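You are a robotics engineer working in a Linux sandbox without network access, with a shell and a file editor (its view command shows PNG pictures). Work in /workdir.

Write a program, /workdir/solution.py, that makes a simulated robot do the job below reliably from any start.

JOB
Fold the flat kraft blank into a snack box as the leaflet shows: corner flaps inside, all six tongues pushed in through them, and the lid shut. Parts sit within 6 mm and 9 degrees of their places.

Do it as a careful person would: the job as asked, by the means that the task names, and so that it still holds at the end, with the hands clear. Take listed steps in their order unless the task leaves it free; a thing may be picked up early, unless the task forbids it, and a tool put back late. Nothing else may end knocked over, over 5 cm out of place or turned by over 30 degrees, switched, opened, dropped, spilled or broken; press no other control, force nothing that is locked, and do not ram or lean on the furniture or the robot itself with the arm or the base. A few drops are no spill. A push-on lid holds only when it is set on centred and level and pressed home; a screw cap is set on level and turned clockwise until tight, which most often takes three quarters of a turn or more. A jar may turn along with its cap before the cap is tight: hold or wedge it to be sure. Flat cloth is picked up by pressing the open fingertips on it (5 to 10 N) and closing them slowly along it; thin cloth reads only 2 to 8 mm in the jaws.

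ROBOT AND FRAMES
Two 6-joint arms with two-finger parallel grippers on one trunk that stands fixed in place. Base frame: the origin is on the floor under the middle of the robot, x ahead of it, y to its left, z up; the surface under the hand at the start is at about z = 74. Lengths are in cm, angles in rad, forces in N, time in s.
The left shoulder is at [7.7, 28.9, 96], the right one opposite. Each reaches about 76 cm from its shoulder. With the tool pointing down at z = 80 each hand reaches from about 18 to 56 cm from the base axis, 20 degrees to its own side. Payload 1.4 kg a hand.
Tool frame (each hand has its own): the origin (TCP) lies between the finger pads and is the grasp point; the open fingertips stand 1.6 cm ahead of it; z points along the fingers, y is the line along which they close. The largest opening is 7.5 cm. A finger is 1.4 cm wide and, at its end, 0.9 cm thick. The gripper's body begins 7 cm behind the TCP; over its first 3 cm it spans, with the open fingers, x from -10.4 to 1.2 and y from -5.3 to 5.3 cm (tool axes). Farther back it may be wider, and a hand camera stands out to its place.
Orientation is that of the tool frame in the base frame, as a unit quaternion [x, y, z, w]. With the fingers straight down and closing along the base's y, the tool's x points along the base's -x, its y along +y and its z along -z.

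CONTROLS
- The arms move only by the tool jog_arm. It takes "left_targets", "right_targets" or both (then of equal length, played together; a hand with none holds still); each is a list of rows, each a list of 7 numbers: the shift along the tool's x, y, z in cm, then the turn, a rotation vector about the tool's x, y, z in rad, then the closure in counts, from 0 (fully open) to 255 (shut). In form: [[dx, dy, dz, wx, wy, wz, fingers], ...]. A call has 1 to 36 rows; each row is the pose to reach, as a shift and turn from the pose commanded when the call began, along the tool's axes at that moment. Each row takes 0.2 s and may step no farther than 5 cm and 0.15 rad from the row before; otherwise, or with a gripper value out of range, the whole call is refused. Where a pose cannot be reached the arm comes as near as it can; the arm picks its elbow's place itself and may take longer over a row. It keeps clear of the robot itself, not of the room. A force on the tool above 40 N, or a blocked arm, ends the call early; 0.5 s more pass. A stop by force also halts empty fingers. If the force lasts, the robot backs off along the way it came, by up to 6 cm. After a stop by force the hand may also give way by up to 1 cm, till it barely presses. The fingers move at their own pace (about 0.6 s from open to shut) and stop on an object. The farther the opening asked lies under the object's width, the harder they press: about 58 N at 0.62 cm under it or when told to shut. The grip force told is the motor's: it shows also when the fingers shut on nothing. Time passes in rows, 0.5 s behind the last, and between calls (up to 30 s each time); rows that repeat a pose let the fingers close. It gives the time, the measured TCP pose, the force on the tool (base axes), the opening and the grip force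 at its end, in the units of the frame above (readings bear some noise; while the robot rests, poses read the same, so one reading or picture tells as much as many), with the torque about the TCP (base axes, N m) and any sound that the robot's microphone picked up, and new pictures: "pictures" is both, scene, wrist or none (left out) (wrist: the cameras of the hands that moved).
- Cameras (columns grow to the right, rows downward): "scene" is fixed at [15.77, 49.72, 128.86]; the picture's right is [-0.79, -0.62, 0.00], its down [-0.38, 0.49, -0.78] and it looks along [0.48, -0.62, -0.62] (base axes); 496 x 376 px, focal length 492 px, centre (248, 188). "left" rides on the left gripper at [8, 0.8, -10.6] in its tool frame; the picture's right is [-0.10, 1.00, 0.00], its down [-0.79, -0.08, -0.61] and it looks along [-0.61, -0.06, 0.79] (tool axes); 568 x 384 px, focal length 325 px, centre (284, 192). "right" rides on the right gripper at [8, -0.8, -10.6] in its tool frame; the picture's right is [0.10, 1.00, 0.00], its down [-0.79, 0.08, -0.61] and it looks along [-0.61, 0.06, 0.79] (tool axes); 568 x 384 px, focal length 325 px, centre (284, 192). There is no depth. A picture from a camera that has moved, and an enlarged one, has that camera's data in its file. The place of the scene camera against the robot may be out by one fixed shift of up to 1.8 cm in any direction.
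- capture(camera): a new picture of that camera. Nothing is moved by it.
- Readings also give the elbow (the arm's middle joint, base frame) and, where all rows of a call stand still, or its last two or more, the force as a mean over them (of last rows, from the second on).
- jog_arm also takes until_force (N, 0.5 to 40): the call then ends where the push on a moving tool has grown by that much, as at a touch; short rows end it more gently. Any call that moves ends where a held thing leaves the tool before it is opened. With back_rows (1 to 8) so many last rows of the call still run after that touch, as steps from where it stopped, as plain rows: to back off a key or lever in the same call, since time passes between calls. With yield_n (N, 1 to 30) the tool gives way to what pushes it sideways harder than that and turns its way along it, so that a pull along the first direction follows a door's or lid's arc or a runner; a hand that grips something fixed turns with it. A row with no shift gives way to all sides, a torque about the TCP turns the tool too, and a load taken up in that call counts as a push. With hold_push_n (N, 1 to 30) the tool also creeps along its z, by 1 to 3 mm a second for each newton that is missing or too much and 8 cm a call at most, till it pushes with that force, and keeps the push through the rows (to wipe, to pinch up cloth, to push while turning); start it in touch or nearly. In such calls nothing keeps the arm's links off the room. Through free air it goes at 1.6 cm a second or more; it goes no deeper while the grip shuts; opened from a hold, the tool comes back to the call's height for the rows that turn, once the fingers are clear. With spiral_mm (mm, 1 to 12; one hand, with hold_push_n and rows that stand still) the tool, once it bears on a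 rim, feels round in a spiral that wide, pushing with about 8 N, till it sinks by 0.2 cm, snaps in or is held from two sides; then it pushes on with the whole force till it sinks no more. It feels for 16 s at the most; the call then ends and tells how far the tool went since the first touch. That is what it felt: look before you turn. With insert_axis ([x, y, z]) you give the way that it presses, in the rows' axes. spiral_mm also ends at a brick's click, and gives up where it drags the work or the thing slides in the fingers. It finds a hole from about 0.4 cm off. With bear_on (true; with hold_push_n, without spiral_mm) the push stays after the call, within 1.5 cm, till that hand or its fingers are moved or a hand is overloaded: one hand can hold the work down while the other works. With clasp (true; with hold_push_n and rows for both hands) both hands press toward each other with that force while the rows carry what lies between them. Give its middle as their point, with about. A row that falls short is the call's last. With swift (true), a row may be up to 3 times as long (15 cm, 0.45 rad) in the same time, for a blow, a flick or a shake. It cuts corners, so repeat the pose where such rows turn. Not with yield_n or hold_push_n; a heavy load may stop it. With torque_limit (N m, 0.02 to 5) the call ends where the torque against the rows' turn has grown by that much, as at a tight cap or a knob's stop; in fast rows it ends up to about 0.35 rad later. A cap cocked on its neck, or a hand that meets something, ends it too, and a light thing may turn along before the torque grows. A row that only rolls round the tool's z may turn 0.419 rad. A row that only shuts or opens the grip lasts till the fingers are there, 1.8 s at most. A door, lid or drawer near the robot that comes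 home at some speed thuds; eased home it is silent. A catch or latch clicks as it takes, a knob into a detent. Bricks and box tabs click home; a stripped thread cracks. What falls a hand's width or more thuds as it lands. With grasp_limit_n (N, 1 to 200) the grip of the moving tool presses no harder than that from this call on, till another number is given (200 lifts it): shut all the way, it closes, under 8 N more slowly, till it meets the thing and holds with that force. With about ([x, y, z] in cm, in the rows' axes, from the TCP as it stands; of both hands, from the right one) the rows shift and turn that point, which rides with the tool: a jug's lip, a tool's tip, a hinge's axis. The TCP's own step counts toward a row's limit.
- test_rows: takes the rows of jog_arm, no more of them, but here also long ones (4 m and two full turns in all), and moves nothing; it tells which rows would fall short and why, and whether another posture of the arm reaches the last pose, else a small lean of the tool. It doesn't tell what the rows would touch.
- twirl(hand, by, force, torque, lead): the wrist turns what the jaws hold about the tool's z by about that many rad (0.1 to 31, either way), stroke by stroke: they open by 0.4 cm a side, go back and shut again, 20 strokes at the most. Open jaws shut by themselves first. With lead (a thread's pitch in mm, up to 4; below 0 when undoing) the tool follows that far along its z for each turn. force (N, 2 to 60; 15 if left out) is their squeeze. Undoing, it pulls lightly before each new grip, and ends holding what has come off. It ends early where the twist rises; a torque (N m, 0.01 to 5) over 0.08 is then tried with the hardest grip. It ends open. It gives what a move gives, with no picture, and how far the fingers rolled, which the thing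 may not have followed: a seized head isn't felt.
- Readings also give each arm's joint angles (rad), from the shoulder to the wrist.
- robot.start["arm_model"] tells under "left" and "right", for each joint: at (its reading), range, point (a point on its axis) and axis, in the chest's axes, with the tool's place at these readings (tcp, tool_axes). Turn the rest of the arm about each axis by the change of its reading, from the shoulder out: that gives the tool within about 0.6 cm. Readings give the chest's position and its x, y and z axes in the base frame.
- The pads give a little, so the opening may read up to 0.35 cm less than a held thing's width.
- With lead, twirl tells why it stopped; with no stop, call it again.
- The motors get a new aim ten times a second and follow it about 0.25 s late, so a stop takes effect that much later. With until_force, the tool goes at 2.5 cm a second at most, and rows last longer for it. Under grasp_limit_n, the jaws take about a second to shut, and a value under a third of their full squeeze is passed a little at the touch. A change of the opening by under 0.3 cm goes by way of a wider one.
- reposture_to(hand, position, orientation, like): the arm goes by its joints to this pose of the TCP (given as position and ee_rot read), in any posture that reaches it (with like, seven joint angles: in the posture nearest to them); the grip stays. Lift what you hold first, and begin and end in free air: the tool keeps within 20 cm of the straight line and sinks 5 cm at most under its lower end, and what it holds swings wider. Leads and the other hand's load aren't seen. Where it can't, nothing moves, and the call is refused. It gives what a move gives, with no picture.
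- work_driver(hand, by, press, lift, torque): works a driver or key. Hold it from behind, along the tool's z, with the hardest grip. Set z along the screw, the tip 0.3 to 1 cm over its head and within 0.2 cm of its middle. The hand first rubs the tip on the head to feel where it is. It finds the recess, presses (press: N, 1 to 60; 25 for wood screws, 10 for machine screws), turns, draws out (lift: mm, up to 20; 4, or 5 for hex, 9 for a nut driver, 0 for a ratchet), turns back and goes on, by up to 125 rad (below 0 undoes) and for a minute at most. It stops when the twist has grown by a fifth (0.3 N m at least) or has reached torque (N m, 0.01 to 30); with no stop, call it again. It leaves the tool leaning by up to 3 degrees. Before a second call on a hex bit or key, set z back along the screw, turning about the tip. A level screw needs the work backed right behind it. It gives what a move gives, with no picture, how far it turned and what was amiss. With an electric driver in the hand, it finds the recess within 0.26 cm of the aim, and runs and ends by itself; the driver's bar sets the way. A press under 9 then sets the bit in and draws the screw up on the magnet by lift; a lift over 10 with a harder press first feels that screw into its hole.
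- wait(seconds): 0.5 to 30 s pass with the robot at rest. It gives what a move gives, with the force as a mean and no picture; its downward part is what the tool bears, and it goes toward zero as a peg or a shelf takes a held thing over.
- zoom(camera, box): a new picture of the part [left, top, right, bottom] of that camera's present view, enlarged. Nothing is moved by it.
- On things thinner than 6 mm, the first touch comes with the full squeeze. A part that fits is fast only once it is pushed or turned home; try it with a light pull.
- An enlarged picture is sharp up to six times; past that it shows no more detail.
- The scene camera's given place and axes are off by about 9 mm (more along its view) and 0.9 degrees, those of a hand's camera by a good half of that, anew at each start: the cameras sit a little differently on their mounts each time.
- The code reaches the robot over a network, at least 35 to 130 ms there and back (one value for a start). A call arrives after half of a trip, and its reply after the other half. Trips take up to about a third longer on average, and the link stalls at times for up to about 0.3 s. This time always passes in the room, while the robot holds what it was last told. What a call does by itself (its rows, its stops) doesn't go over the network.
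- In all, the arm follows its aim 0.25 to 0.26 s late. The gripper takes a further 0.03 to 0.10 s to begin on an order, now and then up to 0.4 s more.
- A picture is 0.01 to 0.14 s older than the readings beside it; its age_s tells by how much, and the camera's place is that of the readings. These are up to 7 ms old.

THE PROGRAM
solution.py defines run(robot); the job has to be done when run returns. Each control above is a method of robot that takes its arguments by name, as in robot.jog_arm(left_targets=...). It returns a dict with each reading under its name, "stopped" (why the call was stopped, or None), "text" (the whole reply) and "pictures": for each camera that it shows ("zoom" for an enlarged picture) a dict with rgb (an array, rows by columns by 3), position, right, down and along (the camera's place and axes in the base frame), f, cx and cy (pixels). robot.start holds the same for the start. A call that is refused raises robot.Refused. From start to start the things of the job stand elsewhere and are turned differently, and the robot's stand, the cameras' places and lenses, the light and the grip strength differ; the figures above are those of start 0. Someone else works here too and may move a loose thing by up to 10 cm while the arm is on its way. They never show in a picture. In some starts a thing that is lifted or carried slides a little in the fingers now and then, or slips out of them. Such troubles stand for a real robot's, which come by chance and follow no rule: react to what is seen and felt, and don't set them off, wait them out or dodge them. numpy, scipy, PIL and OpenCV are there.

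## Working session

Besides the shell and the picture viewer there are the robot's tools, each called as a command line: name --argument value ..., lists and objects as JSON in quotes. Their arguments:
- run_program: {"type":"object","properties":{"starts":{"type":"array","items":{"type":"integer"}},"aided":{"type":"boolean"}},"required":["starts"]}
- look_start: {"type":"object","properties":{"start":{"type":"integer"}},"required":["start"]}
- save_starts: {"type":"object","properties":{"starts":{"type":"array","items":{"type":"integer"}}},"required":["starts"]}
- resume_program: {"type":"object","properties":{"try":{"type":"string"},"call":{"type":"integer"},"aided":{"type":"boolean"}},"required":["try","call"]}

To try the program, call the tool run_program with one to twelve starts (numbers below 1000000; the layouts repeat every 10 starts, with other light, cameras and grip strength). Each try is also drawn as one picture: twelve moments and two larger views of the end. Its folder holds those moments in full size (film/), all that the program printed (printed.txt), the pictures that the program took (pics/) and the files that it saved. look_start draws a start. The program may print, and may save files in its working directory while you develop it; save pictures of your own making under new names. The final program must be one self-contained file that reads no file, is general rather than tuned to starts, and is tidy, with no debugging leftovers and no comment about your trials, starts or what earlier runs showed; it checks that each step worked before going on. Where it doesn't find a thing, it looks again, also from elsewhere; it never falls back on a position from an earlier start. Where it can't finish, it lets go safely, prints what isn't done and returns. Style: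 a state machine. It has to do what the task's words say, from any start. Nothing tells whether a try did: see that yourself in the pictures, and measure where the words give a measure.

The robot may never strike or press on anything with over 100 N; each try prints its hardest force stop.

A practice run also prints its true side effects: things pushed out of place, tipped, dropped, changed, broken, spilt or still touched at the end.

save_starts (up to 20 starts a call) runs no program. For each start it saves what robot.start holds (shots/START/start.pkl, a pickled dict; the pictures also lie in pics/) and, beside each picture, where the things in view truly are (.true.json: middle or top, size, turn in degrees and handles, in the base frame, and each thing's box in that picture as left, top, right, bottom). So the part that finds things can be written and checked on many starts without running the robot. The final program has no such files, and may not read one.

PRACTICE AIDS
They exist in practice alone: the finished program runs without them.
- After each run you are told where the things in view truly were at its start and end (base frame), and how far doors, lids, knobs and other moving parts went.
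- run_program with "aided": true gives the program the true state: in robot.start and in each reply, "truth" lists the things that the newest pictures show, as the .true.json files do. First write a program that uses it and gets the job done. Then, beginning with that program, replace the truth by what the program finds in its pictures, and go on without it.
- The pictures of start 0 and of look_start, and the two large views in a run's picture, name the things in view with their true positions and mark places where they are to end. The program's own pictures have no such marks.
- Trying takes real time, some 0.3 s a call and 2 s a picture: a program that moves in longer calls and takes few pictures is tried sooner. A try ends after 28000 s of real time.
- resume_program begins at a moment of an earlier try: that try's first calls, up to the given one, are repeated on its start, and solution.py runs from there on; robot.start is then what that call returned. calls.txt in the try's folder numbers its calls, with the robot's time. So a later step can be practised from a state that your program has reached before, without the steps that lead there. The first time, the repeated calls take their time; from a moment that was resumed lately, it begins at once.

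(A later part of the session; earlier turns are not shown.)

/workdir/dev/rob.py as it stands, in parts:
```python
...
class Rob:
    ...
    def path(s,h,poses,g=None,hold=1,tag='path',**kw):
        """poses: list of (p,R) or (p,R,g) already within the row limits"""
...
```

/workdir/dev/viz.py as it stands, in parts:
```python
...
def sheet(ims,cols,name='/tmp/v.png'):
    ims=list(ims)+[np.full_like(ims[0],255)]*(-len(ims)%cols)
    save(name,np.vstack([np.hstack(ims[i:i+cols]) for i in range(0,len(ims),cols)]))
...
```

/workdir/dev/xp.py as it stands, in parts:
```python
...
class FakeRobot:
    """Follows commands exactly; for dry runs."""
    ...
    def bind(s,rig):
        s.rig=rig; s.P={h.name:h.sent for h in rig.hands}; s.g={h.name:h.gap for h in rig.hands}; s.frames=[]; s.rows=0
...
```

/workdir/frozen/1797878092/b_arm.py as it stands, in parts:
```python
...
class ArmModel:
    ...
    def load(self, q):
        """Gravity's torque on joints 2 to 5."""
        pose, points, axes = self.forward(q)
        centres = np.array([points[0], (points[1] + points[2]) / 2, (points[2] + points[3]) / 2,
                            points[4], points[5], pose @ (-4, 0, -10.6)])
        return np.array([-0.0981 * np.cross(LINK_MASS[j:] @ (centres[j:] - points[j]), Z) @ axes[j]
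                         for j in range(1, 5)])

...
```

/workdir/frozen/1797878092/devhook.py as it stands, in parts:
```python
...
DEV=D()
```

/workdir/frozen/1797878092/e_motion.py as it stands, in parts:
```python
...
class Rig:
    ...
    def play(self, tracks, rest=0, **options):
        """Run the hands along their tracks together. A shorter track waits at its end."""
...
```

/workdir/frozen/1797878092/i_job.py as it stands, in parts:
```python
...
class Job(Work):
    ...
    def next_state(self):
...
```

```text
truly, at the end (base frame, cm): kraft snack box middle [52.8, 7.4, 74.1], turned 88.0 degrees; kraft snack box right lid skirt middle [35.2, 16.9, 73.1], turned to 12.0 degrees (shut 90.0, open 0.0); kraft snack box right lid tongue middle [31.6, 17.3, 72.4], turned to -0.0 degrees (shut 36.0, open 0.0); kraft snack box right lid corner flap middle [28.1, 17.2, 71.6], turned to 0.5 degrees (shut 90.0, open 0.0); kraft snack box right back corner flap middle [44.6, 16.1, 74.2], turned to 1.0 degrees (shut 90.0, open 0.0); kraft snack box lid middle [35.0, 7.9, 72.8], turned to -10.4 degrees (shut 90.0, open 0.0); kraft snack box right back tongue middle [49.3, 19.1, 75.2], turned to -0.0 degrees (shut 65.0, open 0.0); kraft snack box lid lip middle [27.8, 8.1, 71.6], turned to 12.0 degrees (shut 90.0, open 0.0); kraft snack box back wall middle [44.0, 7.7, 74.1], turned to -2.7 degrees (shut 90.0, open 0.0); large gold collar middle [53.5, -25.0, 75.7], turned -90.0 degrees; kraft snack box right wall middle [53.1, 17.3, 74.8], turned to 11.6 degrees (shut 90.0, open 0.0); kraft snack box left lid skirt middle [34.7, -1.0, 73.1], turned to 12.0 degrees (shut 90.0, open 0.0); kraft snack box right front tongue middle [57.1, 18.9, 75.1], turned to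 -0.0 degrees (shut 65.0, open 0.0); kraft snack box left lid tongue middle [31.0, -1.2, 72.4], turned to -0.0 degrees (shut 36.0, open 0.0); kraft snack box left lid corner flap middle [27.6, -0.9, 71.6], turned to -0.0 degrees (shut 90.0, open 0.0); kraft snack box left back corner flap middle [44.1, -0.8, 74.2], turned to 0.4 degrees (shut 90.0, open 0.0)
truly, parts that move: kraft snack box left front tongue turns from 65 (shut) to 0 (open) degrees: -0 at the start, -0 to -0 on the way, -0 at the end; kraft snack box left front corner flap turns from 90 (shut) to 0 (open) degrees: -0 at the start, -0.1 to 152.9 on the way, 87.8 at the end; kraft snack box left wall turns from 90 (shut) to 0 (open) degrees: 11.9 at the start, 11.9 to 49.3 on the way, 25.5 at the end; kraft snack box left back tongue turns from 65 (shut) to 0 (open) degrees: -0 at the start, -0 to -0 on the way, -0 at the end; kraft snack box left lid tongue turns from 36 (shut) to 0 (open) degrees: -0 at the start, -0 to -0 on the way, -0 at the end; kraft snack box left lid corner flap turns from 90 (shut) to 0 (open) degrees: -0 at the start, -0 to -0 on the way, -0 at the end; kraft snack box left lid skirt turns from 90 (shut) to 0 (open) degrees: 12 at the start, 12 to 12 on the way, 12 at the end; kraft snack box left back corner flap turns from 90 (shut) to 0 (open) degrees: 0 at the start, 0 to 0.5 on the way, 0.4 at the end

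start 13: the program ran to its end; ended at 743 s after 411 calls; force stops 0; side effects: none; picture: runs/071_start13/film.png
truly, at the start (base frame, cm): kraft snack box middle [48.0, 4.8, 74.0], turned 7.0 degrees; kraft snack box left lid skirt middle [36.9, 21.4, 74.3], turned to 12.0 degrees (shut 90.0, open 0.0); kraft snack box left back corner flap middle [38.6, 12.1, 74.0], turned to 0.0 degrees (shut 90.0, open 0.0); kraft snack box left back tongue middle [36.1, 7.2, 75.0], turned to -0.0 degrees (shut 65.0, open 0.0); kraft snack box left lid tongue middle [36.1, 25.1, 74.4], turned to -0.0 degrees (shut 36.0, open 0.0); kraft snack box back wall middle [46.9, 13.6, 74.0], turned to -0.0 degrees (shut 90.0, open 0.0); kraft snack box left lid corner flap middle [35.8, 28.6, 74.3], turned to -0.0 degrees (shut 90.0, open 0.0); kraft snack box lid middle [45.8, 22.6, 74.0], turned to -0.0 degrees (shut 90.0, open 0.0); kraft snack box left wall middle [38.3, 3.5, 74.7], turned to 12.0 degrees (shut 90.0, open 0.0); kraft snack box lid lip middle [44.8, 29.8, 74.4], turned to 12.0 degrees (shut 90.0, open 0.0); kraft snack box left front tongue middle [37.1, -0.6, 75.0], turned to -0.0 degrees (shut 65.0, open 0.0); kraft snack box left front corner flap middle [39.6, -5.0, 74.7], turned to -0.0 degrees (shut 90.0, open 0.0); kraft snack box right back corner flap middle [55.3, 14.3, 74.0], turned to 0.0 degrees (shut 90.0, open 0.0); kraft snack box right lid skirt middle [54.6, 23.7, 74.3], turned to 12.0 degrees (shut 90.0, open 0.0); kraft snack box right lid tongue middle [54.4, 27.5, 74.4], turned to -0.0 degrees (shut 36.0, open 0.0); kraft snack box right lid corner flap middle [53.8, 31.0, 74.3], turned to -0.0 degrees (shut 90.0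, open 0.0)
truly, at the end (base frame, cm): kraft snack box middle [48.6, 8.6, 74.0], turned 88.0 degrees; kraft snack box right lid skirt middle [31.0, 18.2, 74.3], turned to 12.0 degrees (shut 90.0, open 0.0); kraft snack box right lid tongue middle [27.3, 18.6, 74.4], turned to -0.0 degrees (shut 36.0, open 0.0); kraft snack box right lid corner flap middle [23.7, 18.6, 74.3], turned to -0.0 degrees (shut 90.0, open 0.0); kraft snack box right back corner flap middle [40.4, 17.3, 74.1], turned to 0.4 degrees (shut 90.0, open 0.0); large gold collar middle [43.5, -20.0, 75.7], turned -90.0 degrees; kraft snack box right back tongue middle [45.1, 20.3, 74.8], turned to 0.5 degrees (shut 65.0, open 0.0); kraft snack box lid middle [30.7, 9.2, 74.0], turned to -0.0 degrees (shut 90.0, open 0.0); kraft snack box back wall middle [39.7, 8.9, 74.1], turned to 0.0 degrees (shut 90.0, open 0.0); kraft snack box lid lip middle [23.4, 9.5, 74.4], turned to 12.0 degrees (shut 90.0, open 0.0); kraft snack box right wall middle [49.0, 18.5, 74.5], turned to 9.4 degrees (shut 90.0, open 0.0); tower base middle [44.5, -39.5, 75.7], turned -90.0 degrees; kraft snack box right front tongue middle [52.9, 20.0, 74.8], turned to 0.0 degrees (shut 65.0, open 0.0); kraft snack box left lid skirt middle [30.4, 0.3, 74.3], turned to 12.0 degrees (shut 90.0, open 0.0); kraft snack box left lid tongue middle [26.6, 0.1, 74.4], turned to -0.0 degrees (shut 36.0, open 0.0); kraft snack box left back corner flap middle [39.8, 0.5, 74.1], turned to 1.0 degrees (shut 90.0, open 0.0)
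truly, parts that move: kraft snack box left lid skirt turns from 90 (shut) to 0 (open) degrees: 12 at the start, 12 to 12 on the way, 12 at the end; kraft snack box left back corner flap turns from 90 (shut) to 0 (open) degrees: 0 at the start, 0 to 1.3 on the way, 1 at the end; kraft snack box left back tongue turns from 65 (shut) to 0 (open) degrees: -0 at the start, -0 to -0 on the way, -0 at the end; kraft snack box left lid tongue turns from 36 (shut) to 0 (open) degrees: -0 at the start, -0 to -0 on the way, -0 at the end; kraft snack box back wall turns from 90 (shut) to 0 (open) degrees: -0 at the start, -1.4 to 1.9 on the way, 0 at the end; kraft snack box left lid corner flap turns from 90 (shut) to 0 (open) degrees: -0 at the start, -0 to -0 on the way, -0 at the end; kraft snack box lid turns from 90 (shut) to 0 (open) degrees: -0 at the start, -4.5 to 0.4 on the way, -0 at the end; kraft snack box left wall turns from 90 (shut) to 0 (open) degrees: 12 at the start, 12 to 49.8 on the way, 25.5 at the end

start 14: the program ran to its end; ended at 1036 s after 540 calls; force stops 0; side effects: none; picture: runs/071_start14/film.png
truly, at the start (base frame, cm): kraft snack box middle [54.1, -5.1, 74.0], turned 41.0 degrees; kraft snack box left lid corner flap middle [30.7, 8.1, 74.3], turned to -0.0 degrees (shut 90.0, open 0.0); kraft snack box left lid tongue middle [32.9, 5.3, 74.4], turned to -0.0 degrees (shut 36.0, open 0.0); kraft snack box lid lip middle [37.6, 14.0, 74.4], turned to 12.0 degrees (shut 90.0, open 0.0); kraft snack box left lid skirt middle [35.6, 2.6, 74.3], turned to 12.0 degrees (shut 90.0, open 0.0); kraft snack box lid middle [42.4, 8.5, 74.0], turned to -0.0 degrees (shut 90.0, open 0.0); kraft snack box left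 back tongue middle [42.8, -9.7, 75.0], turned to -0.0 degrees (shut 65.0, open 0.0); kraft snack box left front tongue middle [47.9, -15.6, 75.0], turned to -0.0 degrees (shut 65.0, open 0.0); kraft snack box left wall middle [46.6, -11.6, 74.7], turned to 11.9 degrees (shut 90.0, open 0.0); kraft snack box right lid corner flap middle [44.5, 19.9, 74.3], turned to -0.0 degrees (shut 90.0, open 0.0); kraft snack box right lid tongue middle [47.0, 17.3, 74.4], turned to -0.0 degrees (shut 36.0, open 0.0); kraft snack box right lid skirt middle [49.2, 14.3, 74.3], turned to 12.0 degrees (shut 90.0, open 0.0); kraft snack box left back corner flap middle [42.1, -4.2, 74.0], turned to 0.0 degrees (shut 90.0, open 0.0); kraft snack box left front corner flap middle [52.4, -17.9, 74.7], turned to -0.0 degrees (shut 90.0, open 0.0); kraft snack box back wall middle [48.3, 1.6, 74.0], turned to -0.0 degrees (shut 90.0, open 0.0); large gold collar middle [53.5, -30.0, 75.7], turned -90.0 degrees
truly, at the end (base frame, cm): kraft snack box middle [53.1, 5.3, 74.1], turned 91.0 degrees; kraft snack box right lid skirt middle [34.9, 13.9, 73.4], turned to 12.0 degrees (shut 90.0, open 0.0); kraft snack box right lid tongue middle [31.2, 14.1, 72.8], turned to -0.0 degrees (shut 36.0, open 0.0); kraft snack box right lid corner flap middle [27.7, 13.8, 72.2], turned to -0.1 degrees (shut 90.0, open 0.0); kraft snack box right back tongue middle [49.0, 14.3, 78.8], turned to 63.2 degrees (shut 65.0, open 0.0); kraft snack box right back corner flap middle [44.4, 12.0, 75.7], turned to 85.6 degrees (shut 90.0, open 0.0); kraft snack box lid middle [35.2, 4.9, 73.1], turned to -9.5 degrees (shut 90.0, open 0.0); kraft snack box right wall middle [52.9, 13.8, 76.6], turned to 58.3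 degrees (shut 90.0, open 0.0); large gold collar middle [53.5, -30.0, 75.7], turned -90.0 degrees; kraft snack box left lid tongue middle [31.6, -4.4, 72.8], turned to -0.0 degrees (shut 36.0, open 0.0); kraft snack box left lid skirt middle [35.3, -4.0, 73.4], turned to 12.0 degrees (shut 90.0, open 0.0); kraft snack box lid lip middle [27.9, 4.8, 72.2], turned to 12.1 degrees (shut 90.0, open 0.0); kraft snack box left lid corner flap middle [28.1, -4.3, 72.2], turned to -0.1 degrees (shut 90.0, open 0.0); kraft snack box back wall middle [44.2, 5.1, 74.1], turned to -0.0 degrees (shut 90.0, open 0.0); kraft snack box right front tongue middle [56.8, 14.6, 78.3], turned to 18.7 degrees (shut 65.0, open 0.0); kraft snack box left back tongue middle [49.4, -6.0, 76.0], turned to -0.0 degrees (shut 65.0, open 0.0)
truly, parts that move: kraft snack box left lid corner flap turns from 90 (shut) to 0 (open) degrees: -0 at the start, -0.1 to -0 on the way, -0.1 at the end; kraft snack box left lid tongue turns from 36 (shut) to 0 (open) degrees: -0 at the start, -0 to -0 on the way, -0 at the end; kraft snack box lid lip turns from 90 (shut) to 0 (open) degrees: 12 at the start, 12 to 12.1 on the way, 12.1 at the end; kraft snack box left lid skirt turns from 90 (shut) to 0 (open) degrees: 12 at the start, 12 to 12 on the way, 12 at the end; kraft snack box lid turns from 90 (shut) to 0 (open) degrees: -0 at the start, -10.5 to -0 on the way, -9.5 at the end; kraft snack box left back tongue turns from 65 (shut) to 0 (open) degrees: -0 at the start, -0 to -0 on the way, -0 at the end; kraft snack box left front tongue turns from 65 (shut) to 0 (open) degrees: -0 at the start, -0 to -0 on the way, -0 at the end; kraft snack box left wall turns from 90 (shut) to 0 (open) degrees: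 11.9 at the start, 11.9 to 49.5 on the way, 23.5 at the end

start 15: the program ran to its end; ended at 531 s after 299 calls; force stops 0; side effects: none; picture: runs/071_start15/film.png
truly, at the start (base frame, cm): kraft snack box middle [50.4, -12.8, 74.0], turned 2.0 degrees; kraft snack box left front tongue middle [39.0, -17.1, 75.0], turned to -0.0 degrees (shut 65.0, open 0.0); kraft snack box left front corner flap middle [41.1, -21.7, 74.7], turned to -0.0 degrees (shut 90.0, open 0.0); kraft snack box left lid tongue middle [40.3, 8.6, 74.4], turned to -0.0 degrees (shut 36.0, open 0.0); kraft snack box left lid skirt middle [40.8, 4.8, 74.3], turned to 12.0 degrees (shut 90.0, open 0.0); kraft snack box left lid corner flap middle [40.3, 12.1, 74.3], turned to -0.0 degrees (shut 90.0, open 0.0); kraft snack box left wall middle [40.5, -13.1, 74.7], turned to 12.0 degrees (shut 90.0, open 0.0); kraft snack box left back tongue middle [38.7, -9.3, 75.0], turned to -0.0 degrees (shut 65.0, open 0.0); kraft snack box left back corner flap middle [41.6, -4.6, 74.0], turned to 0.0 degrees (shut 90.0, open 0.0); kraft snack box front wall middle [50.7, -21.5, 74.7], turned to 12.0 degrees (shut 90.0, open 0.0); kraft snack box lid lip middle [49.4, 12.5, 74.4], turned to 12.0 degrees (shut 90.0, open 0.0); kraft snack box lid middle [49.7, 5.2, 74.0], turned to -0.0 degrees (shut 90.0, open 0.0); large gold collar middle [48.5, -35.0, 75.7], turned -90.0 degrees; kraft snack box back wall middle [50.0, -3.9, 74.0], turned to -0.0 degrees (shut 90.0, open 0.0); kraft snack box right lid skirt middle [58.6, 5.5, 74.3], turned to 12.0 degrees (shut 90.0, open 0.0); kraft snack box right lid tongue middle [58.8, 9.3, 74.4], turned to -0.0 degrees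 (shut 36.0, open 0.0)
truly, at the end (base frame, cm): kraft snack box middle [45.8, -3.6, 74.2], turned 82.0 degrees; kraft snack box left back tongue middle [40.4, -14.3, 76.1], turned to -0.0 degrees (shut 65.0, open 0.0); kraft snack box left back corner flap middle [36.2, -10.8, 74.1], turned to 0.6 degrees (shut 90.0, open 0.0); kraft snack box left wall middle [44.5, -13.2, 75.3], turned to 23.8 degrees (shut 90.0, open 0.0); kraft snack box right lid skirt middle [29.3, 7.7, 73.1], turned to 12.0 degrees (shut 90.0, open 0.0); kraft snack box left lid skirt middle [26.9, -10.0, 73.0], turned to 12.0 degrees (shut 90.0, open 0.0); kraft snack box left front tongue middle [48.1, -15.3, 76.0], turned to -0.0 degrees (shut 65.0, open 0.0); kraft snack box right back tongue middle [43.5, 8.3, 75.2], turned to -0.0 degrees (shut 65.0, open 0.0); kraft snack box right back corner flap middle [38.5, 5.9, 74.2], turned to 0.5 degrees (shut 90.0, open 0.0); large gold collar middle [48.5, -35.0, 75.7], turned -90.0 degrees; kraft snack box left lid tongue middle [23.2, -9.8, 72.3], turned to -0.0 degrees (shut 36.0, open 0.0); kraft snack box right lid corner flap middle [22.3, 8.8, 71.6], turned to 0.2 degrees (shut 90.0, open 0.0); kraft snack box left lid corner flap middle [19.8, -9.2, 71.4], turned to -0.0 degrees (shut 90.0, open 0.0); kraft snack box right wall middle [47.2, 6.1, 74.8], turned to 11.5 degrees (shut 90.0, open 0.0); kraft snack box back wall middle [37.0, -2.4, 74.1], turned to -2.9 degrees (shut 90.0, open 0.0); kraft snack box left front corner flap middle [53.2, -11.6, 77.1], turned to 88.4 degrees (shut 90.0, open 0.0)
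truly, parts that move: kraft snack box left front tongue turns from 65 (shut) to 0 (open) degrees: -0 at the start, -0 to -0 on the way, -0 at the end; kraft snack box left front corner flap turns from 90 (shut) to 0 (open) degrees: -0 at the start, -0 to 153.2 on the way, 88.4 at the end; kraft snack box left lid tongue turns from 36 (shut) to 0 (open) degrees: -0 at the start, -0 to -0 on the way, -0 at the end; kraft snack box left lid skirt turns from 90 (shut) to 0 (open) degrees: 12 at the start, 12 to 12 on the way, 12 at the end; kraft snack box left lid corner flap turns from 90 (shut) to 0 (open) degrees: -0 at the start, -0 to -0 on the way, -0 at the end; kraft snack box left wall turns from 90 (shut) to 0 (open) degrees: 12 at the start, 12 to 49.9 on the way, 23.8 at the end; kraft snack box left back tongue turns from 65 (shut) to 0 (open) degrees: -0 at the start, -0 to -0 on the way, -0 at the end; kraft snack box left back corner flap turns from 90 (shut) to 0 (open) degrees: 0 at the start, 0 to 0.6 on the way, 0.6 at the end

start 16: the program ran to its end; ended at 565 s after 330 calls; force stops 0; side effects: none; picture: runs/071_start16/film.png
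truly, at the start (base frame, cm): kraft snack box middle [52.7, -11.2, 74.0], turned 24.0 degrees; kraft snack box left lid corner flap middle [34.0, 8.1, 74.3], turned to -0.0 degrees (shut 90.0, open 0.0); kraft snack box left lid tongue middle [35.4, 4.8, 74.4], turned to -0.0 degrees (shut 36.0, open 0.0); kraft snack box left lid skirt middle [37.2, 1.5, 74.3], turned to 12.0 degrees (shut 90.0, open 0.0); kraft snack box lid lip middle [42.3, 11.9, 74.4], turned to 12.0 degrees (shut 90.0, open 0.0); kraft snack box lid middle [45.3, 5.2, 74.0], turned to -0.0 degrees (shut 90.0, open 0.0); kraft snack box left front tongue middle [43.7, -19.5, 75.0], turned to -0.0 degrees (shut 65.0, open 0.0); kraft snack box left back tongue middle [40.5, -12.4, 75.0], turned to -0.0 degrees (shut 65.0, open 0.0); kraft snack box left wall middle [43.7, -15.2, 74.7], turned to 12.0 degrees (shut 90.0, open 0.0); kraft snack box left back corner flap middle [41.5, -6.9, 74.0], turned to 0.0 degrees (shut 90.0, open 0.0); kraft snack box left front corner flap middle [47.4, -23.0, 74.7], turned to -0.0 degrees (shut 90.0, open 0.0); kraft snack box right lid corner flap middle [50.6, 15.6, 74.3], turned to -0.0 degrees (shut 90.0, open 0.0); kraft snack box right lid tongue middle [52.2, 12.4, 74.4], turned to -0.0 degrees (shut 36.0, open 0.0); kraft snack box back wall middle [49.0, -3.1, 74.0], turned to -0.0 degrees (shut 90.0, open 0.0); kraft snack box right lid skirt middle [53.5, 8.9, 74.3], turned to 12.0 degrees (shut 90.0, open 0.0); large gold collar middle [48.5, -35.0, 75.7], turned -90.0 degrees
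truly, at the end (base frame, cm): kraft snack box middle [46.6, -3.8, 74.1], turned 86.0 degrees; kraft snack box left back tongue middle [42.0, -14.7, 76.1], turned to -0.0 degrees (shut 65.0, open 0.0); kraft snack box left back corner flap middle [37.6, -11.6, 74.1], turned to 0.7 degrees (shut 90.0, open 0.0); kraft snack box left lid skirt middle [28.2, -11.5, 73.1], turned to 12.0 degrees (shut 90.0, open 0.0); kraft snack box right back tongue middle [43.5, 8.0, 75.2], turned to -0.0 degrees (shut 65.0, open 0.0); kraft snack box left wall middle [46.0, -13.4, 75.3], turned to 23.9 degrees (shut 90.0, open 0.0); kraft snack box right lid skirt middle [29.4, 6.4, 73.1], turned to 12.0 degrees (shut 90.0, open 0.0); kraft snack box left lid tongue middle [24.5, -11.5, 72.4], turned to -0.0 degrees (shut 36.0, open 0.0); kraft snack box right back corner flap middle [38.7, 5.2, 74.2], turned to 0.4 degrees (shut 90.0, open 0.0); large gold collar middle [48.5, -35.0, 75.7], turned -90.0 degrees; kraft snack box left front tongue middle [49.8, -15.3, 76.0], turned to -0.0 degrees (shut 65.0, open 0.0); kraft snack box left lid corner flap middle [21.0, -11.1, 71.6], turned to -0.0 degrees (shut 90.0, open 0.0); kraft snack box right lid corner flap middle [22.3, 7.0, 71.6], turned to -0.0 degrees (shut 90.0, open 0.0); kraft snack box right wall middle [47.3, 6.1, 74.8], turned to 11.5 degrees (shut 90.0, open 0.0); kraft snack box back wall middle [37.7, -3.2, 74.1], turned to -2.8 degrees (shut 90.0, open 0.0); kraft snack box right front tongue middle [51.3, 7.5, 75.1], turned to -0.0 degrees (shut 65.0, open 0.0)
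truly, parts that move: kraft snack box left lid corner flap turns from 90 (shut) to 0 (open) degrees: -0 at the start, -0 to -0 on the way, -0 at the end; kraft snack box left lid tongue turns from 36 (shut) to 0 (open) degrees: -0 at the start, -0 to -0 on the way, -0 at the end; kraft snack box left lid skirt turns from 90 (shut) to 0 (open) degrees: 12 at the start, 12 to 12 on the way, 12 at the end; kraft snack box lid lip turns from 90 (shut) to 0 (open) degrees: 12 at the start, 12 to 12 on the way, 12 at the end; kraft snack box lid turns from 90 (shut) to 0 (open) degrees: -0 at the start, -10.2 to 0.1 on the way, -9.8 at the end; kraft snack box left front tongue turns from 65 (shut) to 0 (open) degrees: -0 at the start, -0 to -0 on the way, -0 at the end; kraft snack box left back tongue turns from 65 (shut) to 0 (open) degrees: -0 at the start, -0 to -0 on the way, -0 at the end; kraft snack box left wall turns from 90 (shut) to 0 (open) degrees: 12 at the start, 12 to 49.9 on the way, 23.9 at the end

start 17: the program ran to its end; ended at 591 s after 339 calls; force stops 0; side effects: none; picture: runs/071_start17/film.png
truly, at the start (base frame, cm): kraft snack box middle [44.6, -4.2, 74.0], turned -1.0 degrees; kraft snack box left front corner flap middle [34.7, -12.6, 74.7], turned to -0.0 degrees (shut 90.0, open 0.0); kraft snack box left front tongue middle [32.9, -7.8, 75.0], turned to -0.0 degrees (shut 65.0, open 0.0); kraft snack box front wall middle [44.3, -13.0, 74.7], turned to 11.8 degrees (shut 90.0, open 0.0); large gold collar middle [43.5, -30.0, 75.7], turned -90.0 degrees; kraft snack box left wall middle [34.7, -4.0, 74.7], turned to 11.9 degrees (shut 90.0, open 0.0); kraft snack box left back tongue middle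 [33.1, 0.0, 75.0], turned to -0.0 degrees (shut 65.0, open 0.0); kraft snack box left lid skirt middle [36.1, 13.9, 74.3], turned to 12.0 degrees (shut 90.0, open 0.0); kraft snack box left back corner flap middle [36.3, 4.5, 74.0], turned to 0.0 degrees (shut 90.0, open 0.0); kraft snack box left lid tongue middle [35.9, 17.7, 74.4], turned to -0.0 degrees (shut 36.0, open 0.0); kraft snack box right front corner flap middle [54.0, -13.1, 74.7], turned to -0.0 degrees (shut 90.0, open 0.0); kraft snack box left lid corner flap middle [36.1, 21.2, 74.3], turned to -0.0 degrees (shut 90.0, open 0.0); kraft snack box right front tongue middle [56.0, -8.4, 75.0], turned to -0.0 degrees (shut 65.0, open 0.0); kraft snack box back wall middle [44.8, 4.7, 74.0], turned to -0.0 degrees (shut 90.0, open 0.0); kraft snack box lid middle [45.0, 13.7, 74.0], turned to -0.0 degrees (shut 90.0, open 0.0); kraft snack box right wall middle [54.4, -4.5, 74.7], turned to 11.9 degrees (shut 90.0, open 0.0)
truly, at the end (base frame, cm): kraft snack box middle [47.1, -1.4, 74.1], turned 83.0 degrees; large gold collar middle [43.5, -30.0, 75.7], turned -90.0 degrees; kraft snack box right lid skirt middle [30.3, 9.6, 74.3], turned to 12.0 degrees (shut 90.0, open 0.0); kraft snack box left back tongue middle [42.0, -12.1, 76.0], turned to -0.0 degrees (shut 65.0, open 0.0); kraft snack box right lid corner flap middle [23.1, 10.5, 74.3], turned to -0.0 degrees (shut 90.0, open 0.0); kraft snack box right back tongue middle [44.6, 10.6, 75.1], turned to -0.0 degrees (shut 65.0, open 0.0); kraft snack box right back corner flap middle [39.6, 8.0, 74.1], turned to 0.7 degrees (shut 90.0, open 0.0); kraft snack box left back corner flap middle [37.7, -8.8, 74.1], turned to 0.6 degrees (shut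 90.0, open 0.0); kraft snack box left lid skirt middle [28.3, -8.2, 74.3], turned to 12.0 degrees (shut 90.0, open 0.0); kraft snack box left wall middle [46.0, -11.0, 75.3], turned to 24.3 degrees (shut 90.0, open 0.0); kraft snack box left lid tongue middle [24.5, -8.1, 74.3], turned to -0.0 degrees (shut 36.0, open 0.0); kraft snack box left front tongue middle [49.7, -13.0, 76.0], turned to -0.0 degrees (shut 65.0, open 0.0); kraft snack box right wall middle [48.2, 8.4, 74.7], turned to 11.8 degrees (shut 90.0, open 0.0); kraft snack box left lid corner flap middle [21.0, -7.5, 74.2], turned to -0.0 degrees (shut 90.0, open 0.0); kraft snack box lid middle [29.3, 0.7, 74.0], turned to -0.7 degrees (shut 90.0, open 0.0); kraft snack box right front tongue middle [52.3, 9.7, 75.1], turned to -0.0 degrees (shut 65.0, open 0.0)
truly, parts that move: kraft snack box left front corner flap turns from 90 (shut) to 0 (open) degrees: -0 at the start, -0.2 to 151.3 on the way, 87.1 at the end; kraft snack box left front tongue turns from 65 (shut) to 0 (open) degrees: -0 at the start, -0 to -0 on the way, -0 at the end; kraft snack box front wall turns from 90 (shut) to 0 (open) degrees: 11.8 at the start, 0.1 to 49.9 on the way, 6.8 at the end; kraft snack box left wall turns from 90 (shut) to 0 (open) degrees: 11.9 at the start, 11.8 to 49.7 on the way, 24.3 at the end; kraft snack box left back tongue turns from 65 (shut) to 0 (open) degrees: -0 at the start, -0 to -0 on the way, -0 at the end; kraft snack box left lid skirt turns from 90 (shut) to 0 (open) degrees: 12 at the start, 12 to 12 on the way, 12 at the end; kraft snack box left back corner flap turns from 90 (shut) to 0 (open) degrees: 0 at the start, 0 to 0.7 on the way, 0.6 at the end; kraft snack box left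 lid tongue turns from 36 (shut) to 0 (open) degrees: -0 at the start, -0 to -0 on the way, -0 at the end

start 18: the program ran to its end; ended at 620 s after 362 calls; force stops 0; side effects: none; picture: runs/071_start18/film.png
truly, at the start (base frame, cm): kraft snack box middle [51.2, -1.0, 74.0], turned 6.0 degrees; kraft snack box left front tongue middle [40.1, -6.0, 75.0], turned to -0.0 degrees (shut 65.0, open 0.0); kraft snack box left front corner flap middle [42.4, -10.5, 74.7], turned to -0.0 degrees (shut 90.0, open 0.0); kraft snack box left wall middle [41.4, -1.9, 74.7], turned to 12.0 degrees (shut 90.0, open 0.0); kraft snack box left back tongue middle [39.3, 1.8, 75.0], turned to -0.0 degrees (shut 65.0, open 0.0); kraft snack box left lid skirt middle [40.5, 16.0, 74.3], turned to 12.0 degrees (shut 90.0, open 0.0); kraft snack box left lid tongue middle [39.9, 19.7, 74.4], turned to -0.0 degrees (shut 36.0, open 0.0); kraft snack box left lid corner flap middle [39.7, 23.3, 74.3], turned to -0.0 degrees (shut 90.0, open 0.0); kraft snack box left back corner flap middle [42.0, 6.7, 74.0], turned to 0.0 degrees (shut 90.0, open 0.0); kraft snack box front wall middle [52.0, -9.7, 74.7], turned to 12.0 degrees (shut 90.0, open 0.0); large gold collar middle [48.5, -25.0, 75.7], turned -90.0 degrees; kraft snack box lid middle [49.4, 16.9, 74.0], turned to -0.0 degrees (shut 90.0, open 0.0); kraft snack box lid lip middle [48.7, 24.2, 74.4], turned to 12.0 degrees (shut 90.0, open 0.0); kraft snack box back wall middle [50.3, 7.9, 74.0], turned to -0.0 degrees (shut 90.0, open 0.0); kraft snack box right front corner flap middle [61.6, -8.6, 74.7], turned to -0.0 degrees (shut 90.0, open 0.0); kraft snack box right lid skirt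 middle [58.4, 17.7, 74.3], turned to 12.0 degrees (shut 90.0, open 0.0)
truly, at the end (base frame, cm): kraft snack box middle [49.3, 5.1, 74.1], turned 88.0 degrees; kraft snack box right lid skirt middle [31.7, 14.6, 73.8], turned to 12.0 degrees (shut 90.0, open 0.0); kraft snack box right lid tongue middle [28.0, 15.0, 73.5], turned to -0.0 degrees (shut 36.0, open 0.0); kraft snack box right back corner flap middle [41.1, 13.8, 74.2], turned to 0.3 degrees (shut 90.0, open 0.0); kraft snack box right back tongue middle [45.8, 16.8, 74.7], turned to 0.0 degrees (shut 65.0, open 0.0); kraft snack box right lid corner flap middle [24.4, 14.9, 73.0], turned to -0.0 degrees (shut 90.0, open 0.0); large gold collar middle [48.5, -25.0, 75.7], turned -90.0 degrees; kraft snack box right wall middle [49.7, 15.0, 74.5], turned to 5.9 degrees (shut 90.0, open 0.0); kraft snack box lid middle [31.4, 5.6, 73.5], turned to -6.8 degrees (shut 90.0, open 0.0); kraft snack box back wall middle [40.4, 5.4, 74.2], turned to -0.5 degrees (shut 90.0, open 0.0); kraft snack box lid lip middle [24.1, 5.9, 73.0], turned to 12.0 degrees (shut 90.0, open 0.0); kraft snack box right front tongue middle [53.6, 16.6, 74.6], turned to 0.0 degrees (shut 65.0, open 0.0); kraft snack box left back tongue middle [45.1, -6.0, 76.2], turned to -0.0 degrees (shut 65.0, open 0.0); kraft snack box left lid skirt middle [31.1, -3.3, 73.8], turned to 12.0 degrees (shut 90.0, open 0.0); kraft snack box left lid tongue middle [27.4, -3.5, 73.4], turned to -0.0 degrees (shut 36.0, open 0.0); kraft snack box left back corner flap middle [40.6, -3.1, 74.2], turned to 0.8 degrees (shut 90.0, open 0.0)
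truly, parts that move: kraft snack box left front tongue turns from 65 (shut) to 0 (open) degrees: -0 at the start, -0 to -0 on the way, -0 at the end; kraft snack box left front corner flap turns from 90 (shut) to 0 (open) degrees: -0 at the start, -0 to 151.6 on the way, 87 at the end; kraft snack box left wall turns from 90 (shut) to 0 (open) degrees: 12 at the start, 12 to 50.2 on the way, 25.8 at the end; kraft snack box left back tongue turns from 65 (shut) to 0 (open) degrees: -0 at the start, -0 to -0 on the way, -0 at the end; kraft snack box left lid skirt turns from 90 (shut) to 0 (open) degrees: 12 at the start, 12 to 12 on the way, 12 at the end; kraft snack box left lid tongue turns from 36 (shut) to 0 (open) degrees: -0 at the start, -0 to -0 on the way, -0 at the end; kraft snack box left lid corner flap turns from 90 (shut) to 0 (open) degrees: -0 at the start, -0 to -0 on the way, -0 at the end; kraft snack box left back corner flap turns from 90 (shut) to 0 (open) degrees: 0 at the start, 0 to 1 on the way, 0.8 at the end

start 19: the program ran to its end; ended at 447 s after 211 calls; force stops 0; side effects: none; picture: runs/071_start19/film.png
truly, at the start (base frame, cm): kraft snack box middle [45.8, -3.4, 74.0], turned -21.0 degrees; large gold collar middle [43.5, -25.0, 75.7], turned -90.0 degrees; kraft snack box front wall middle [42.6, -11.6, 74.7], turned to 12.0 degrees (shut 90.0, open 0.0); kraft snack box left front corner flap middle [33.7, -7.9, 74.7], turned to -0.0 degrees (shut 90.0, open 0.0); kraft snack box right front corner flap middle [51.6, -14.9, 74.7], turned to -0.0 degrees (shut 90.0, open 0.0); kraft snack box left front tongue middle [33.6, -2.8, 75.0], turned to -0.0 degrees (shut 65.0, open 0.0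); kraft snack box left back tongue middle [36.4, 4.5, 75.0], turned to -0.0 degrees (shut 65.0, open 0.0); kraft snack box right front tongue middle [55.1, -11.2, 75.0], turned to -0.0 degrees (shut 65.0, open 0.0); kraft snack box left wall middle [36.6, 0.2, 74.7], turned to 12.0 degrees (shut 90.0, open 0.0); kraft snack box right wall middle [54.9, -7.0, 74.7], turned to 12.0 degrees (shut 90.0, open 0.0); kraft snack box left back corner flap middle [41.0, 7.6, 74.0], turned to 0.0 degrees (shut 90.0, open 0.0); tower base middle [44.5, -44.5, 75.7], turned -90.0 degrees; small gold collar middle [61.0, -27.5, 75.5], turned -90.0 degrees; kraft snack box left lid skirt middle [44.0, 16.6, 74.3], turned to 12.0 degrees (shut 90.0, open 0.0); kraft snack box right back tongue middle [58.0, -3.9, 75.0], turned to -0.0 degrees (shut 65.0, open 0.0); kraft snack box left lid tongue middle [45.0, 20.2, 74.4], turned to -0.0 degrees (shut 36.0, open 0.0)
truly, at the end (base frame, cm): kraft snack box middle [45.0, -2.5, 74.0], turned -21.0 degrees; large gold collar middle [43.5, -25.0, 75.7], turned -90.0 degrees; kraft snack box left lid tongue middle [44.3, 21.1, 74.4], turned to -0.0 degrees (shut 36.0, open 0.0); kraft snack box left lid skirt middle [43.2, 17.5, 74.3], turned to 12.0 degrees (shut 90.0, open 0.0); kraft snack box left lid corner flap middle [45.8, 24.4, 74.3], turned to -0.0 degrees (shut 90.0, open 0.0); kraft snack box front wall middle [41.8, -10.6, 74.7], turned to 11.8 degrees (shut 90.0, open 0.0); kraft snack box left front corner flap middle [32.9, -6.9, 74.6], turned to -0.2 degrees (shut 90.0, open 0.0); kraft snack box left back corner flap middle [40.2, 8.5, 74.1], turned to 0.1 degrees (shut 90.0, open 0.0); kraft snack box left back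 tongue middle [35.6, 5.4, 75.0], turned to -0.0 degrees (shut 65.0, open 0.0); kraft snack box right front corner flap middle [50.8, -14.0, 74.6], turned to -0.2 degrees (shut 90.0, open 0.0); kraft snack box left front tongue middle [32.8, -1.9, 75.0], turned to -0.0 degrees (shut 65.0, open 0.0); kraft snack box lid middle [51.6, 14.3, 74.0], turned to -0.0 degrees (shut 90.0, open 0.0); kraft snack box lid lip middle [54.2, 21.1, 74.4], turned to 12.0 degrees (shut 90.0, open 0.0); tower base middle [44.5, -44.5, 75.7], turned -90.0 degrees; kraft snack box left wall middle [35.8, 1.1, 74.7], turned to 11.8 degrees (shut 90.0, open 0.0); kraft snack box back wall middle [48.2, 5.8, 74.0], turned to 0.0 degrees (shut 90.0, open 0.0)
truly, parts that move: kraft snack box front wall turns from 90 (shut) to 0 (open) degrees: 12 at the start, 11.8 to 12 on the way, 11.8 at the end; kraft snack box left front corner flap turns from 90 (shut) to 0 (open) degrees: -0 at the start, -0.2 to -0 on the way, -0.2 at the end; kraft snack box right front corner flap turns from 90 (shut) to 0 (open) degrees: -0 at the start, -0.2 to -0 on the way, -0.2 at the end; kraft snack box left front tongue turns from 65 (shut) to 0 (open) degrees: -0 at the start, -0 to -0 on the way, -0 at the end; kraft snack box left back tongue turns from 65 (shut) to 0 (open) degrees: -0 at the start, -0 to -0 on the way, -0 at the end; kraft snack box right front tongue turns from 65 (shut) to 0 (open) degrees: -0 at the start, -0 to -0 on the way, -0 at the end; kraft snack box left wall turns from 90 (shut) to 0 (open) degrees: 12 at the start, 11.8 to 12 on the way, 11.8 at the end; kraft snack box right wall turns from 90 (shut) to 0 (open) degrees: 12 at the start, 11.9 to 12 on the way, 11.9 at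 the end
```

```bash
cd /workdir; cat > dev/lg.sh <<'E'
#!/bin/bash
# compact log: lg.sh RUNDIR [from-line-pattern]
grep -v "^   \(calib\|poke\)" /workdir/runs/$1/log.txt | sed -e 's/ cpu=[0-9]*//' -e 's/^ *//' -e 's/  */ /g' | cut -c1-${W:-170} | awk '/^STATE/{printf "\n"} {printf "%s; ",$0} END{printf "\n"}'
E
chmod +x dev/lg.sh; dev/lg.sh 071_start10 | head -9 | cut -c1-700; dev/lg.sh 071_start19 | head -6 | cut -c1-500; dev/lg.sh 071_start14 | cut -c1-600 | head -14
```

```text
STATE 0 find t=0; found [759 780] [51.2 -5.01 74.03]; 
STATE 1 calibrate t=7; sight (706, 715) [ 0.08 0.1 -0.01]; TABLE edge 31.0 end 25.5 foot 67.4 slope -0.15 low 437 ymax -22.0; 
STATE 79 place t=192; drag right wallL 19 -10.2; SEEN 104 t=268 (1834, 1860) [48.6 0.7] 90.0; 
STATE 104 set_corner_flap frontflapL t=268; edge 3 0.02 -0.07; begun 0.02 0.27; risen -0.29 0.68; SEEN 131 t=352 (1417, 1441) [48.5 0.7] 90.0 front=5; 
STATE 131 set_corner_flap frontflapR t=352; NOTE 135 stopped in row 9 (right hand): the arm was blocked (hand on something outside); the commanded pose is now the measured one ['stops so far: 1', 'stopped in row 9 ; TROUBLE 135 a move ended early: stopped in row 9 (right hand): the arm was blocked (hand on something outside); the commanded pose is now the measured one < set_corner_fl; set corner flap frontflapR: a move ended early: stopped in row 9 (right hand): the arm was blocked (hand on something outside); the commanded pose is now the measured one; NOTE 136 None ['stops so far: 1']; NOTE 137 None ['stops so far: 1']; NOTE 138 None ['stops so far: 1']; NOTE 139 None ['stops so far: 1']; 
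STATE 141 look_again t=375; NOTE 142 None ['stops so far: 1']; NOTE 143 None ['stops so far: 1']; NOTE 144 None ['stops so far: 1']; NOTE 145 None ['stops so far: 1']; NOTE 147 None ['stops so far: 1']; NOTE 148 None ['stops so far: 1']; SEEN 149 t=393 (1792, 1827) [47. -0.1] 88.1 front=5? lid=-2; 
STATE 149 set_corner_flap frontflapR t=393; NOTE 150 None ['stops so far: 1']; NOTE 151 None ['stops so far: 1']; NOTE 152 None ['stops so far: 1']; NOTE 153 stopped in row 9 (right hand): the arm was blocked (hand on something outside); the commanded pose is now the measured one ['stops so far: 2', 'stopped in row 9 ; TROUBLE 153 a move ended early: stopped in row 9 (right hand): the arm was blocked (hand on something outside); the commanded pose is now the measured one < set_corner_fl; set corner flap frontflapR: a move ended early: stopped in row 9 (right hand): the arm was blocked (hand on something outside); the commanded pose is now the measured one; NOTE 154 None ['stops so far: 2']; 
STATE 159 look_again t=418; NOTE 160 None ['stops so far: 2']; NOTE 161 None ['stops so far: 2']; NOTE 162 None ['stops so far: 2']; NOTE 163 None ['stops so far: 2']; NOTE 164 None ['stops so far: 2']; NOTE 166 None ['stops so far: 2']; NOTE 167 None ['stops so far: 2']; SEEN 168 t=436 (1828, 1864) [46.2 -0.4] 86.5 front=5?; 

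STATE 0 find t=0; found [1091 1122] [46.53 -5.18 74.03]; 
STATE 1 calibrate t=11; sight (799, 804) [0.01 0.02 0.07]; TABLE edge 31.0 end 29.0 foot 67.8 slope 0.04 low 396 ymax -18.0; 
STATE 80 place t=229; drag right wallL 13 -7.5; TROUBLE 84 the right hand finds no free way < place drag go; place: the right hand finds no free way; 
STATE 90 look_again t=294; SEEN 98 t=312 (1516, 1554) [45.5 -3.8] -22.2; 
STATE 98 place t=312; drag right wallL 13 -7.5; TROUBLE 102 the right hand finds no free way < place drag go; place: the right hand finds no free way; 

STATE 0 find t=0; found [838 962] [52.03 -6.15 74.03]; 
STATE 1 calibrate t=10; sight (649, 664) [ 0.04 0.04 -0.05]; TABLE edge 41.0 end 25.0 foot 81.5 slope 0.00 low 514 ymax -23.0; 
STATE 76 place t=206; drag right wallL 19 -10.4; SEEN 101 t=288 (1617, 1698) [52.1 7.3] 90.2 lid=-11 lip=60(12); 
STATE 101 set_corner_flap frontflapL t=288; pick R (6, 50, 8) 4.0/1.4; edge 3 -0.07 -0.01; begun 0.12 -0.47; risen -1.15 0.72; SEEN 127 t=376 (1375, 1390) [52.3 7.2] 90.1 front=5 frontflapL=6; 
STATE 127 set_corner_flap frontflapL t=376; pick R (6, 50, 8) 4.0/1.4; edge 3 -0.06 -0.17; begun 0.12 -0.37; risen -1.9 1.78; SEEN 153 t=458 (1380, 1402) [52.3 7.2] 90.5; 
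STATE 153 set_corner_flap frontflapR t=458; edge 3 -0.14 -0.13; begun 0.06 -0.26; risen 0.98 0.49; SEEN 179 t=540 (1331, 1369) [52.4 7.2] 90.4; 
STATE 179 set_corner_flap backflapL t=540; edge 3 -0.02 -0.11; begun 0.0 -0.1; risen 1.14 -0.01; SEEN 207 t=609 (1312, 1364) [52.4 7.3] 90.3 backflapL=86; 
STATE 207 set_corner_flap backflapR t=609; edge 3 0.62 -0.06; begun -0.23 -0.08; risen 1.1 0.05; SEEN 235 t=668 (1275, 1339) [52.5 7.4] 90.3; 
STATE 235 prepare_wall wallR t=668; edge 0 -0.02 0.11; risen -1.0 0.84; sight (174, 180) [-0.07 0.05 0.02] 79.5; sight (229, 256) [-0.21 0.01 0.09] 72.9; SEEN 302 t=825 (1147, 1251) [52.5 7.4] 89.8 wallR=62 fronttongueR=65(53); gauge fronttongueR 55 20.02; GAUGE fronttongueR 53.5 53.3; gauge backtongueR 64 16.3; GAUGE backtongueR 62.5 62.8; 
STATE 306 prepare_wall wallR t=828; sight (184, 193) [-0.32 0.12 0.03] 62.4; SEEN 341 t=903 (1134, 1225) [52.6 7.2] 88.6 lidflapL=-3(-0) wallR=63 fronttongueR=65(53); gauge fronttongueR 56 18.85; GAUGE fronttongueR 54.5 53.2; 
STATE 343 prepare_wall wallR t=905; sight (176, 190) [-0.25 0.09 0.03] 62.9; SEEN 381 t=957 (1116, 1211) [53. 6.6] 88.0 lip=61? lidflapL=121(-0) fronttongueR=65(19); gauge fronttongueR 87 3.48; GAUGE fronttongueR -1.5 19.0; 
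STATE 383 prepare_wall wallR t=958; sight (181, 200) [-0.02 0.16 -0.04] 60.8; SEEN 420 t=1000 (1105, 1199) [53.1 6.4] 87.2 lidflapL=121(-0) fronttongueR=65(28); gauge fronttongueR 30 12.26; GAUGE fronttongueR 28.5 27.6; 
STATE 422 prepare_wall wallR t=1002; sight (181, 196) [-0.19 0.06 0.13] 61.6; SEEN 455 t=1046 (1089, 1183) [52.1 6.9] 92.6 lip=63? lidflapL=120(-0) fronttongueR=65(19); gauge fronttongueR 21 1.76; GAUGE fronttongueR -1.5 18.9; 
```

```bash
cd /workdir; cat > dev/lg.sh <<'E'
#!/bin/bash
grep -v "^   \(calib\|poke\|gauge\)\|stops so far: [0-9]*'\]$\|^  NOTE.*stopped in row\|^[a-z ]*[A-Za-z]*: " /workdir/runs/$1/log.txt | sed -e 's/ cpu=[0-9]*//' -e 's/^ *//' -e 's/  */ /g' -e 's/; the commanded pose is now the measured one//' -e 's/a move ended early: //' -e 's/STATE //'| cut -c1-${W:-220} | awk '/^[0-9]+ [a-z_]+ /{printf "\n"} {printf "%s; ",$0} END{printf "\n"}'
E
for s in 10 11 12 13 15 16 17 18; do echo $s; grep -m2 TROUBLE runs/071_start$s/log.txt | sed -e 's/; the commanded pose is now the measured one//' -e 's/a move ended early: //' | cut -c1-200; done; sed -n 131,136p runs/071_start10/calls.txt
cat > dev/re_state.py <<'E'
"""Dry-run one state from a snapshot.  usage: re_state.py RUN N [statements]"""
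import sys,os; sys.path.insert(0,'/workdir/dev'); os.makedirs('/tmp/dry',exist_ok=True); os.chdir('/tmp/dry')
from xp import *
w=pickle.load(open('/workdir/runs/%s/snap_%s.pkl'%tuple(sys.argv[1:3]),'rb')); robot=FakeRobot(); robot.bind(w.rig); w.rig.robot=robot; DEV.rig=w.rig; DEV.fake=True; DEV.shot=lambda *a:None
rig=w.rig; play=rig.play; plays=[]
def logged(tracks,*a,**k):
    plays.append({h.name:(h.goal,[q for q,_ in t]) for h,t in tracks.items()}); return play(tracks,*a,**k)
rig.play=logged
state,part=w.next_state()
exec('\n'.join(sys.argv[3:]) or 'state(part)')
if DEV.shots: sheet(DEV.shots,3)
E
python3 dev/re_state.py 071_start10 131 'state(part)' 'for p in plays[:5]:
  for n,(g,t) in p.items(): print(n,len(t),g,t[-1],getattr(rig,n).model.true_pose(t[-1]).p)'
```

```text
10
TROUBLE 135 stopped in row 9 (right hand): the arm was blocked (hand on something outside) < set_corner_flap set_upright fold pin press play
TROUBLE 153 stopped in row 9 (right hand): the arm was blocked (hand on something outside) < set_corner_flap set_upright fold pin press play
11
TROUBLE 139 stopped in row 9 (right hand): the arm was blocked (hand on something outside) < set_corner_flap set_upright fold pin press play
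TROUBLE 158 stopped in row 9 (right hand): the arm was blocked (hand on something outside) < set_corner_flap set_upright fold pin press play
12
TROUBLE 160 stopped in row 9 (right hand): the arm was blocked (hand on something outside) < set_corner_flap set_upright fold pin press play
TROUBLE 180 stopped in row 9 (right hand): the arm was blocked (hand on something outside) < set_corner_flap set_upright fold pin press play
13
TROUBLE 160 stopped in row 9 (right hand): the arm was blocked (hand on something outside) < set_corner_flap set_upright fold pin press play
TROUBLE 178 stopped in row 9 (right hand): the arm was blocked (hand on something outside) < set_corner_flap set_upright fold pin press play
15
TROUBLE 1 the blank is not to be seen < find
TROUBLE 8 the blank is not to be seen < find
16
TROUBLE 132 stopped in row 9 (right hand): the arm was blocked (hand on something outside) < set_corner_flap set_upright fold pin press play
TROUBLE 151 stopped in row 9 (right hand): the arm was blocked (hand on something outside) < set_corner_flap set_upright fold pin press play
17
TROUBLE 159 stopped in row 9 (right hand): the arm was blocked (hand on something outside) < set_corner_flap set_upright fold pin press play
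TROUBLE 177 stopped in row 9 (right hand): the arm was blocked (hand on something outside) < set_corner_flap set_upright fold pin press play
18
TROUBLE 159 stopped in row 9 (right hand): the arm was blocked (hand on something outside) < set_corner_flap set_upright fold pin press play
TROUBLE 177 stopped in row 9 (right hand): the arm was blocked (hand on something outside) < set_corner_flap set_upright fold pin press play
131 221.7 s capture
132 224.7 s jog_arm
133 228.2 s jog_arm
134 229.8 s jog_arm
135 232.6 s jog_arm
136 233.4 s jog_arm
   pick L (13, 69, 14) -1.0/-0.8
   choose R (-30, 45, 90) -0.1/-0.4
   edge 3 0.0 0.0
   begun 0.0 0.0
   risen 0.0 0.0
   choose L (-65, 78, 0) -0.3/-4.2
   choose R (-65, 62, 0) -0.1/-3.0
left 8 [ 0.51  0.7   1.26  0.97  1.43 -0.6 ] [ 0.23 -0.04  2.12  0.77  1.52 -0.1 ] [33. 24. 90.]
right 14 [ 0.38  0.48  1.76  0.56  1.27 -0.71] [ 0.59  0.89  1.65 -0.16  1.65 -1.53] [57.42 -1.29 77.67]
right 5 [ 0.59  0.89  1.65 -0.16  1.65 -1.53] [ 0.6   0.97  1.64 -0.23  1.65 -1.53] [57.42 -1.29 74.67]
right 1 [ 0.6   0.97  1.64 -0.23  1.65 -1.53] [ 0.6   0.97  1.64 -0.23  1.65 -1.53] [57.42 -1.29 74.67]
left 12 [ 0.23 -0.04  2.12  0.77  1.52 -0.1 ] [0.35 1.12 0.89 0.78 1.75 0.32] [58.07 14.41 76.81]
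```

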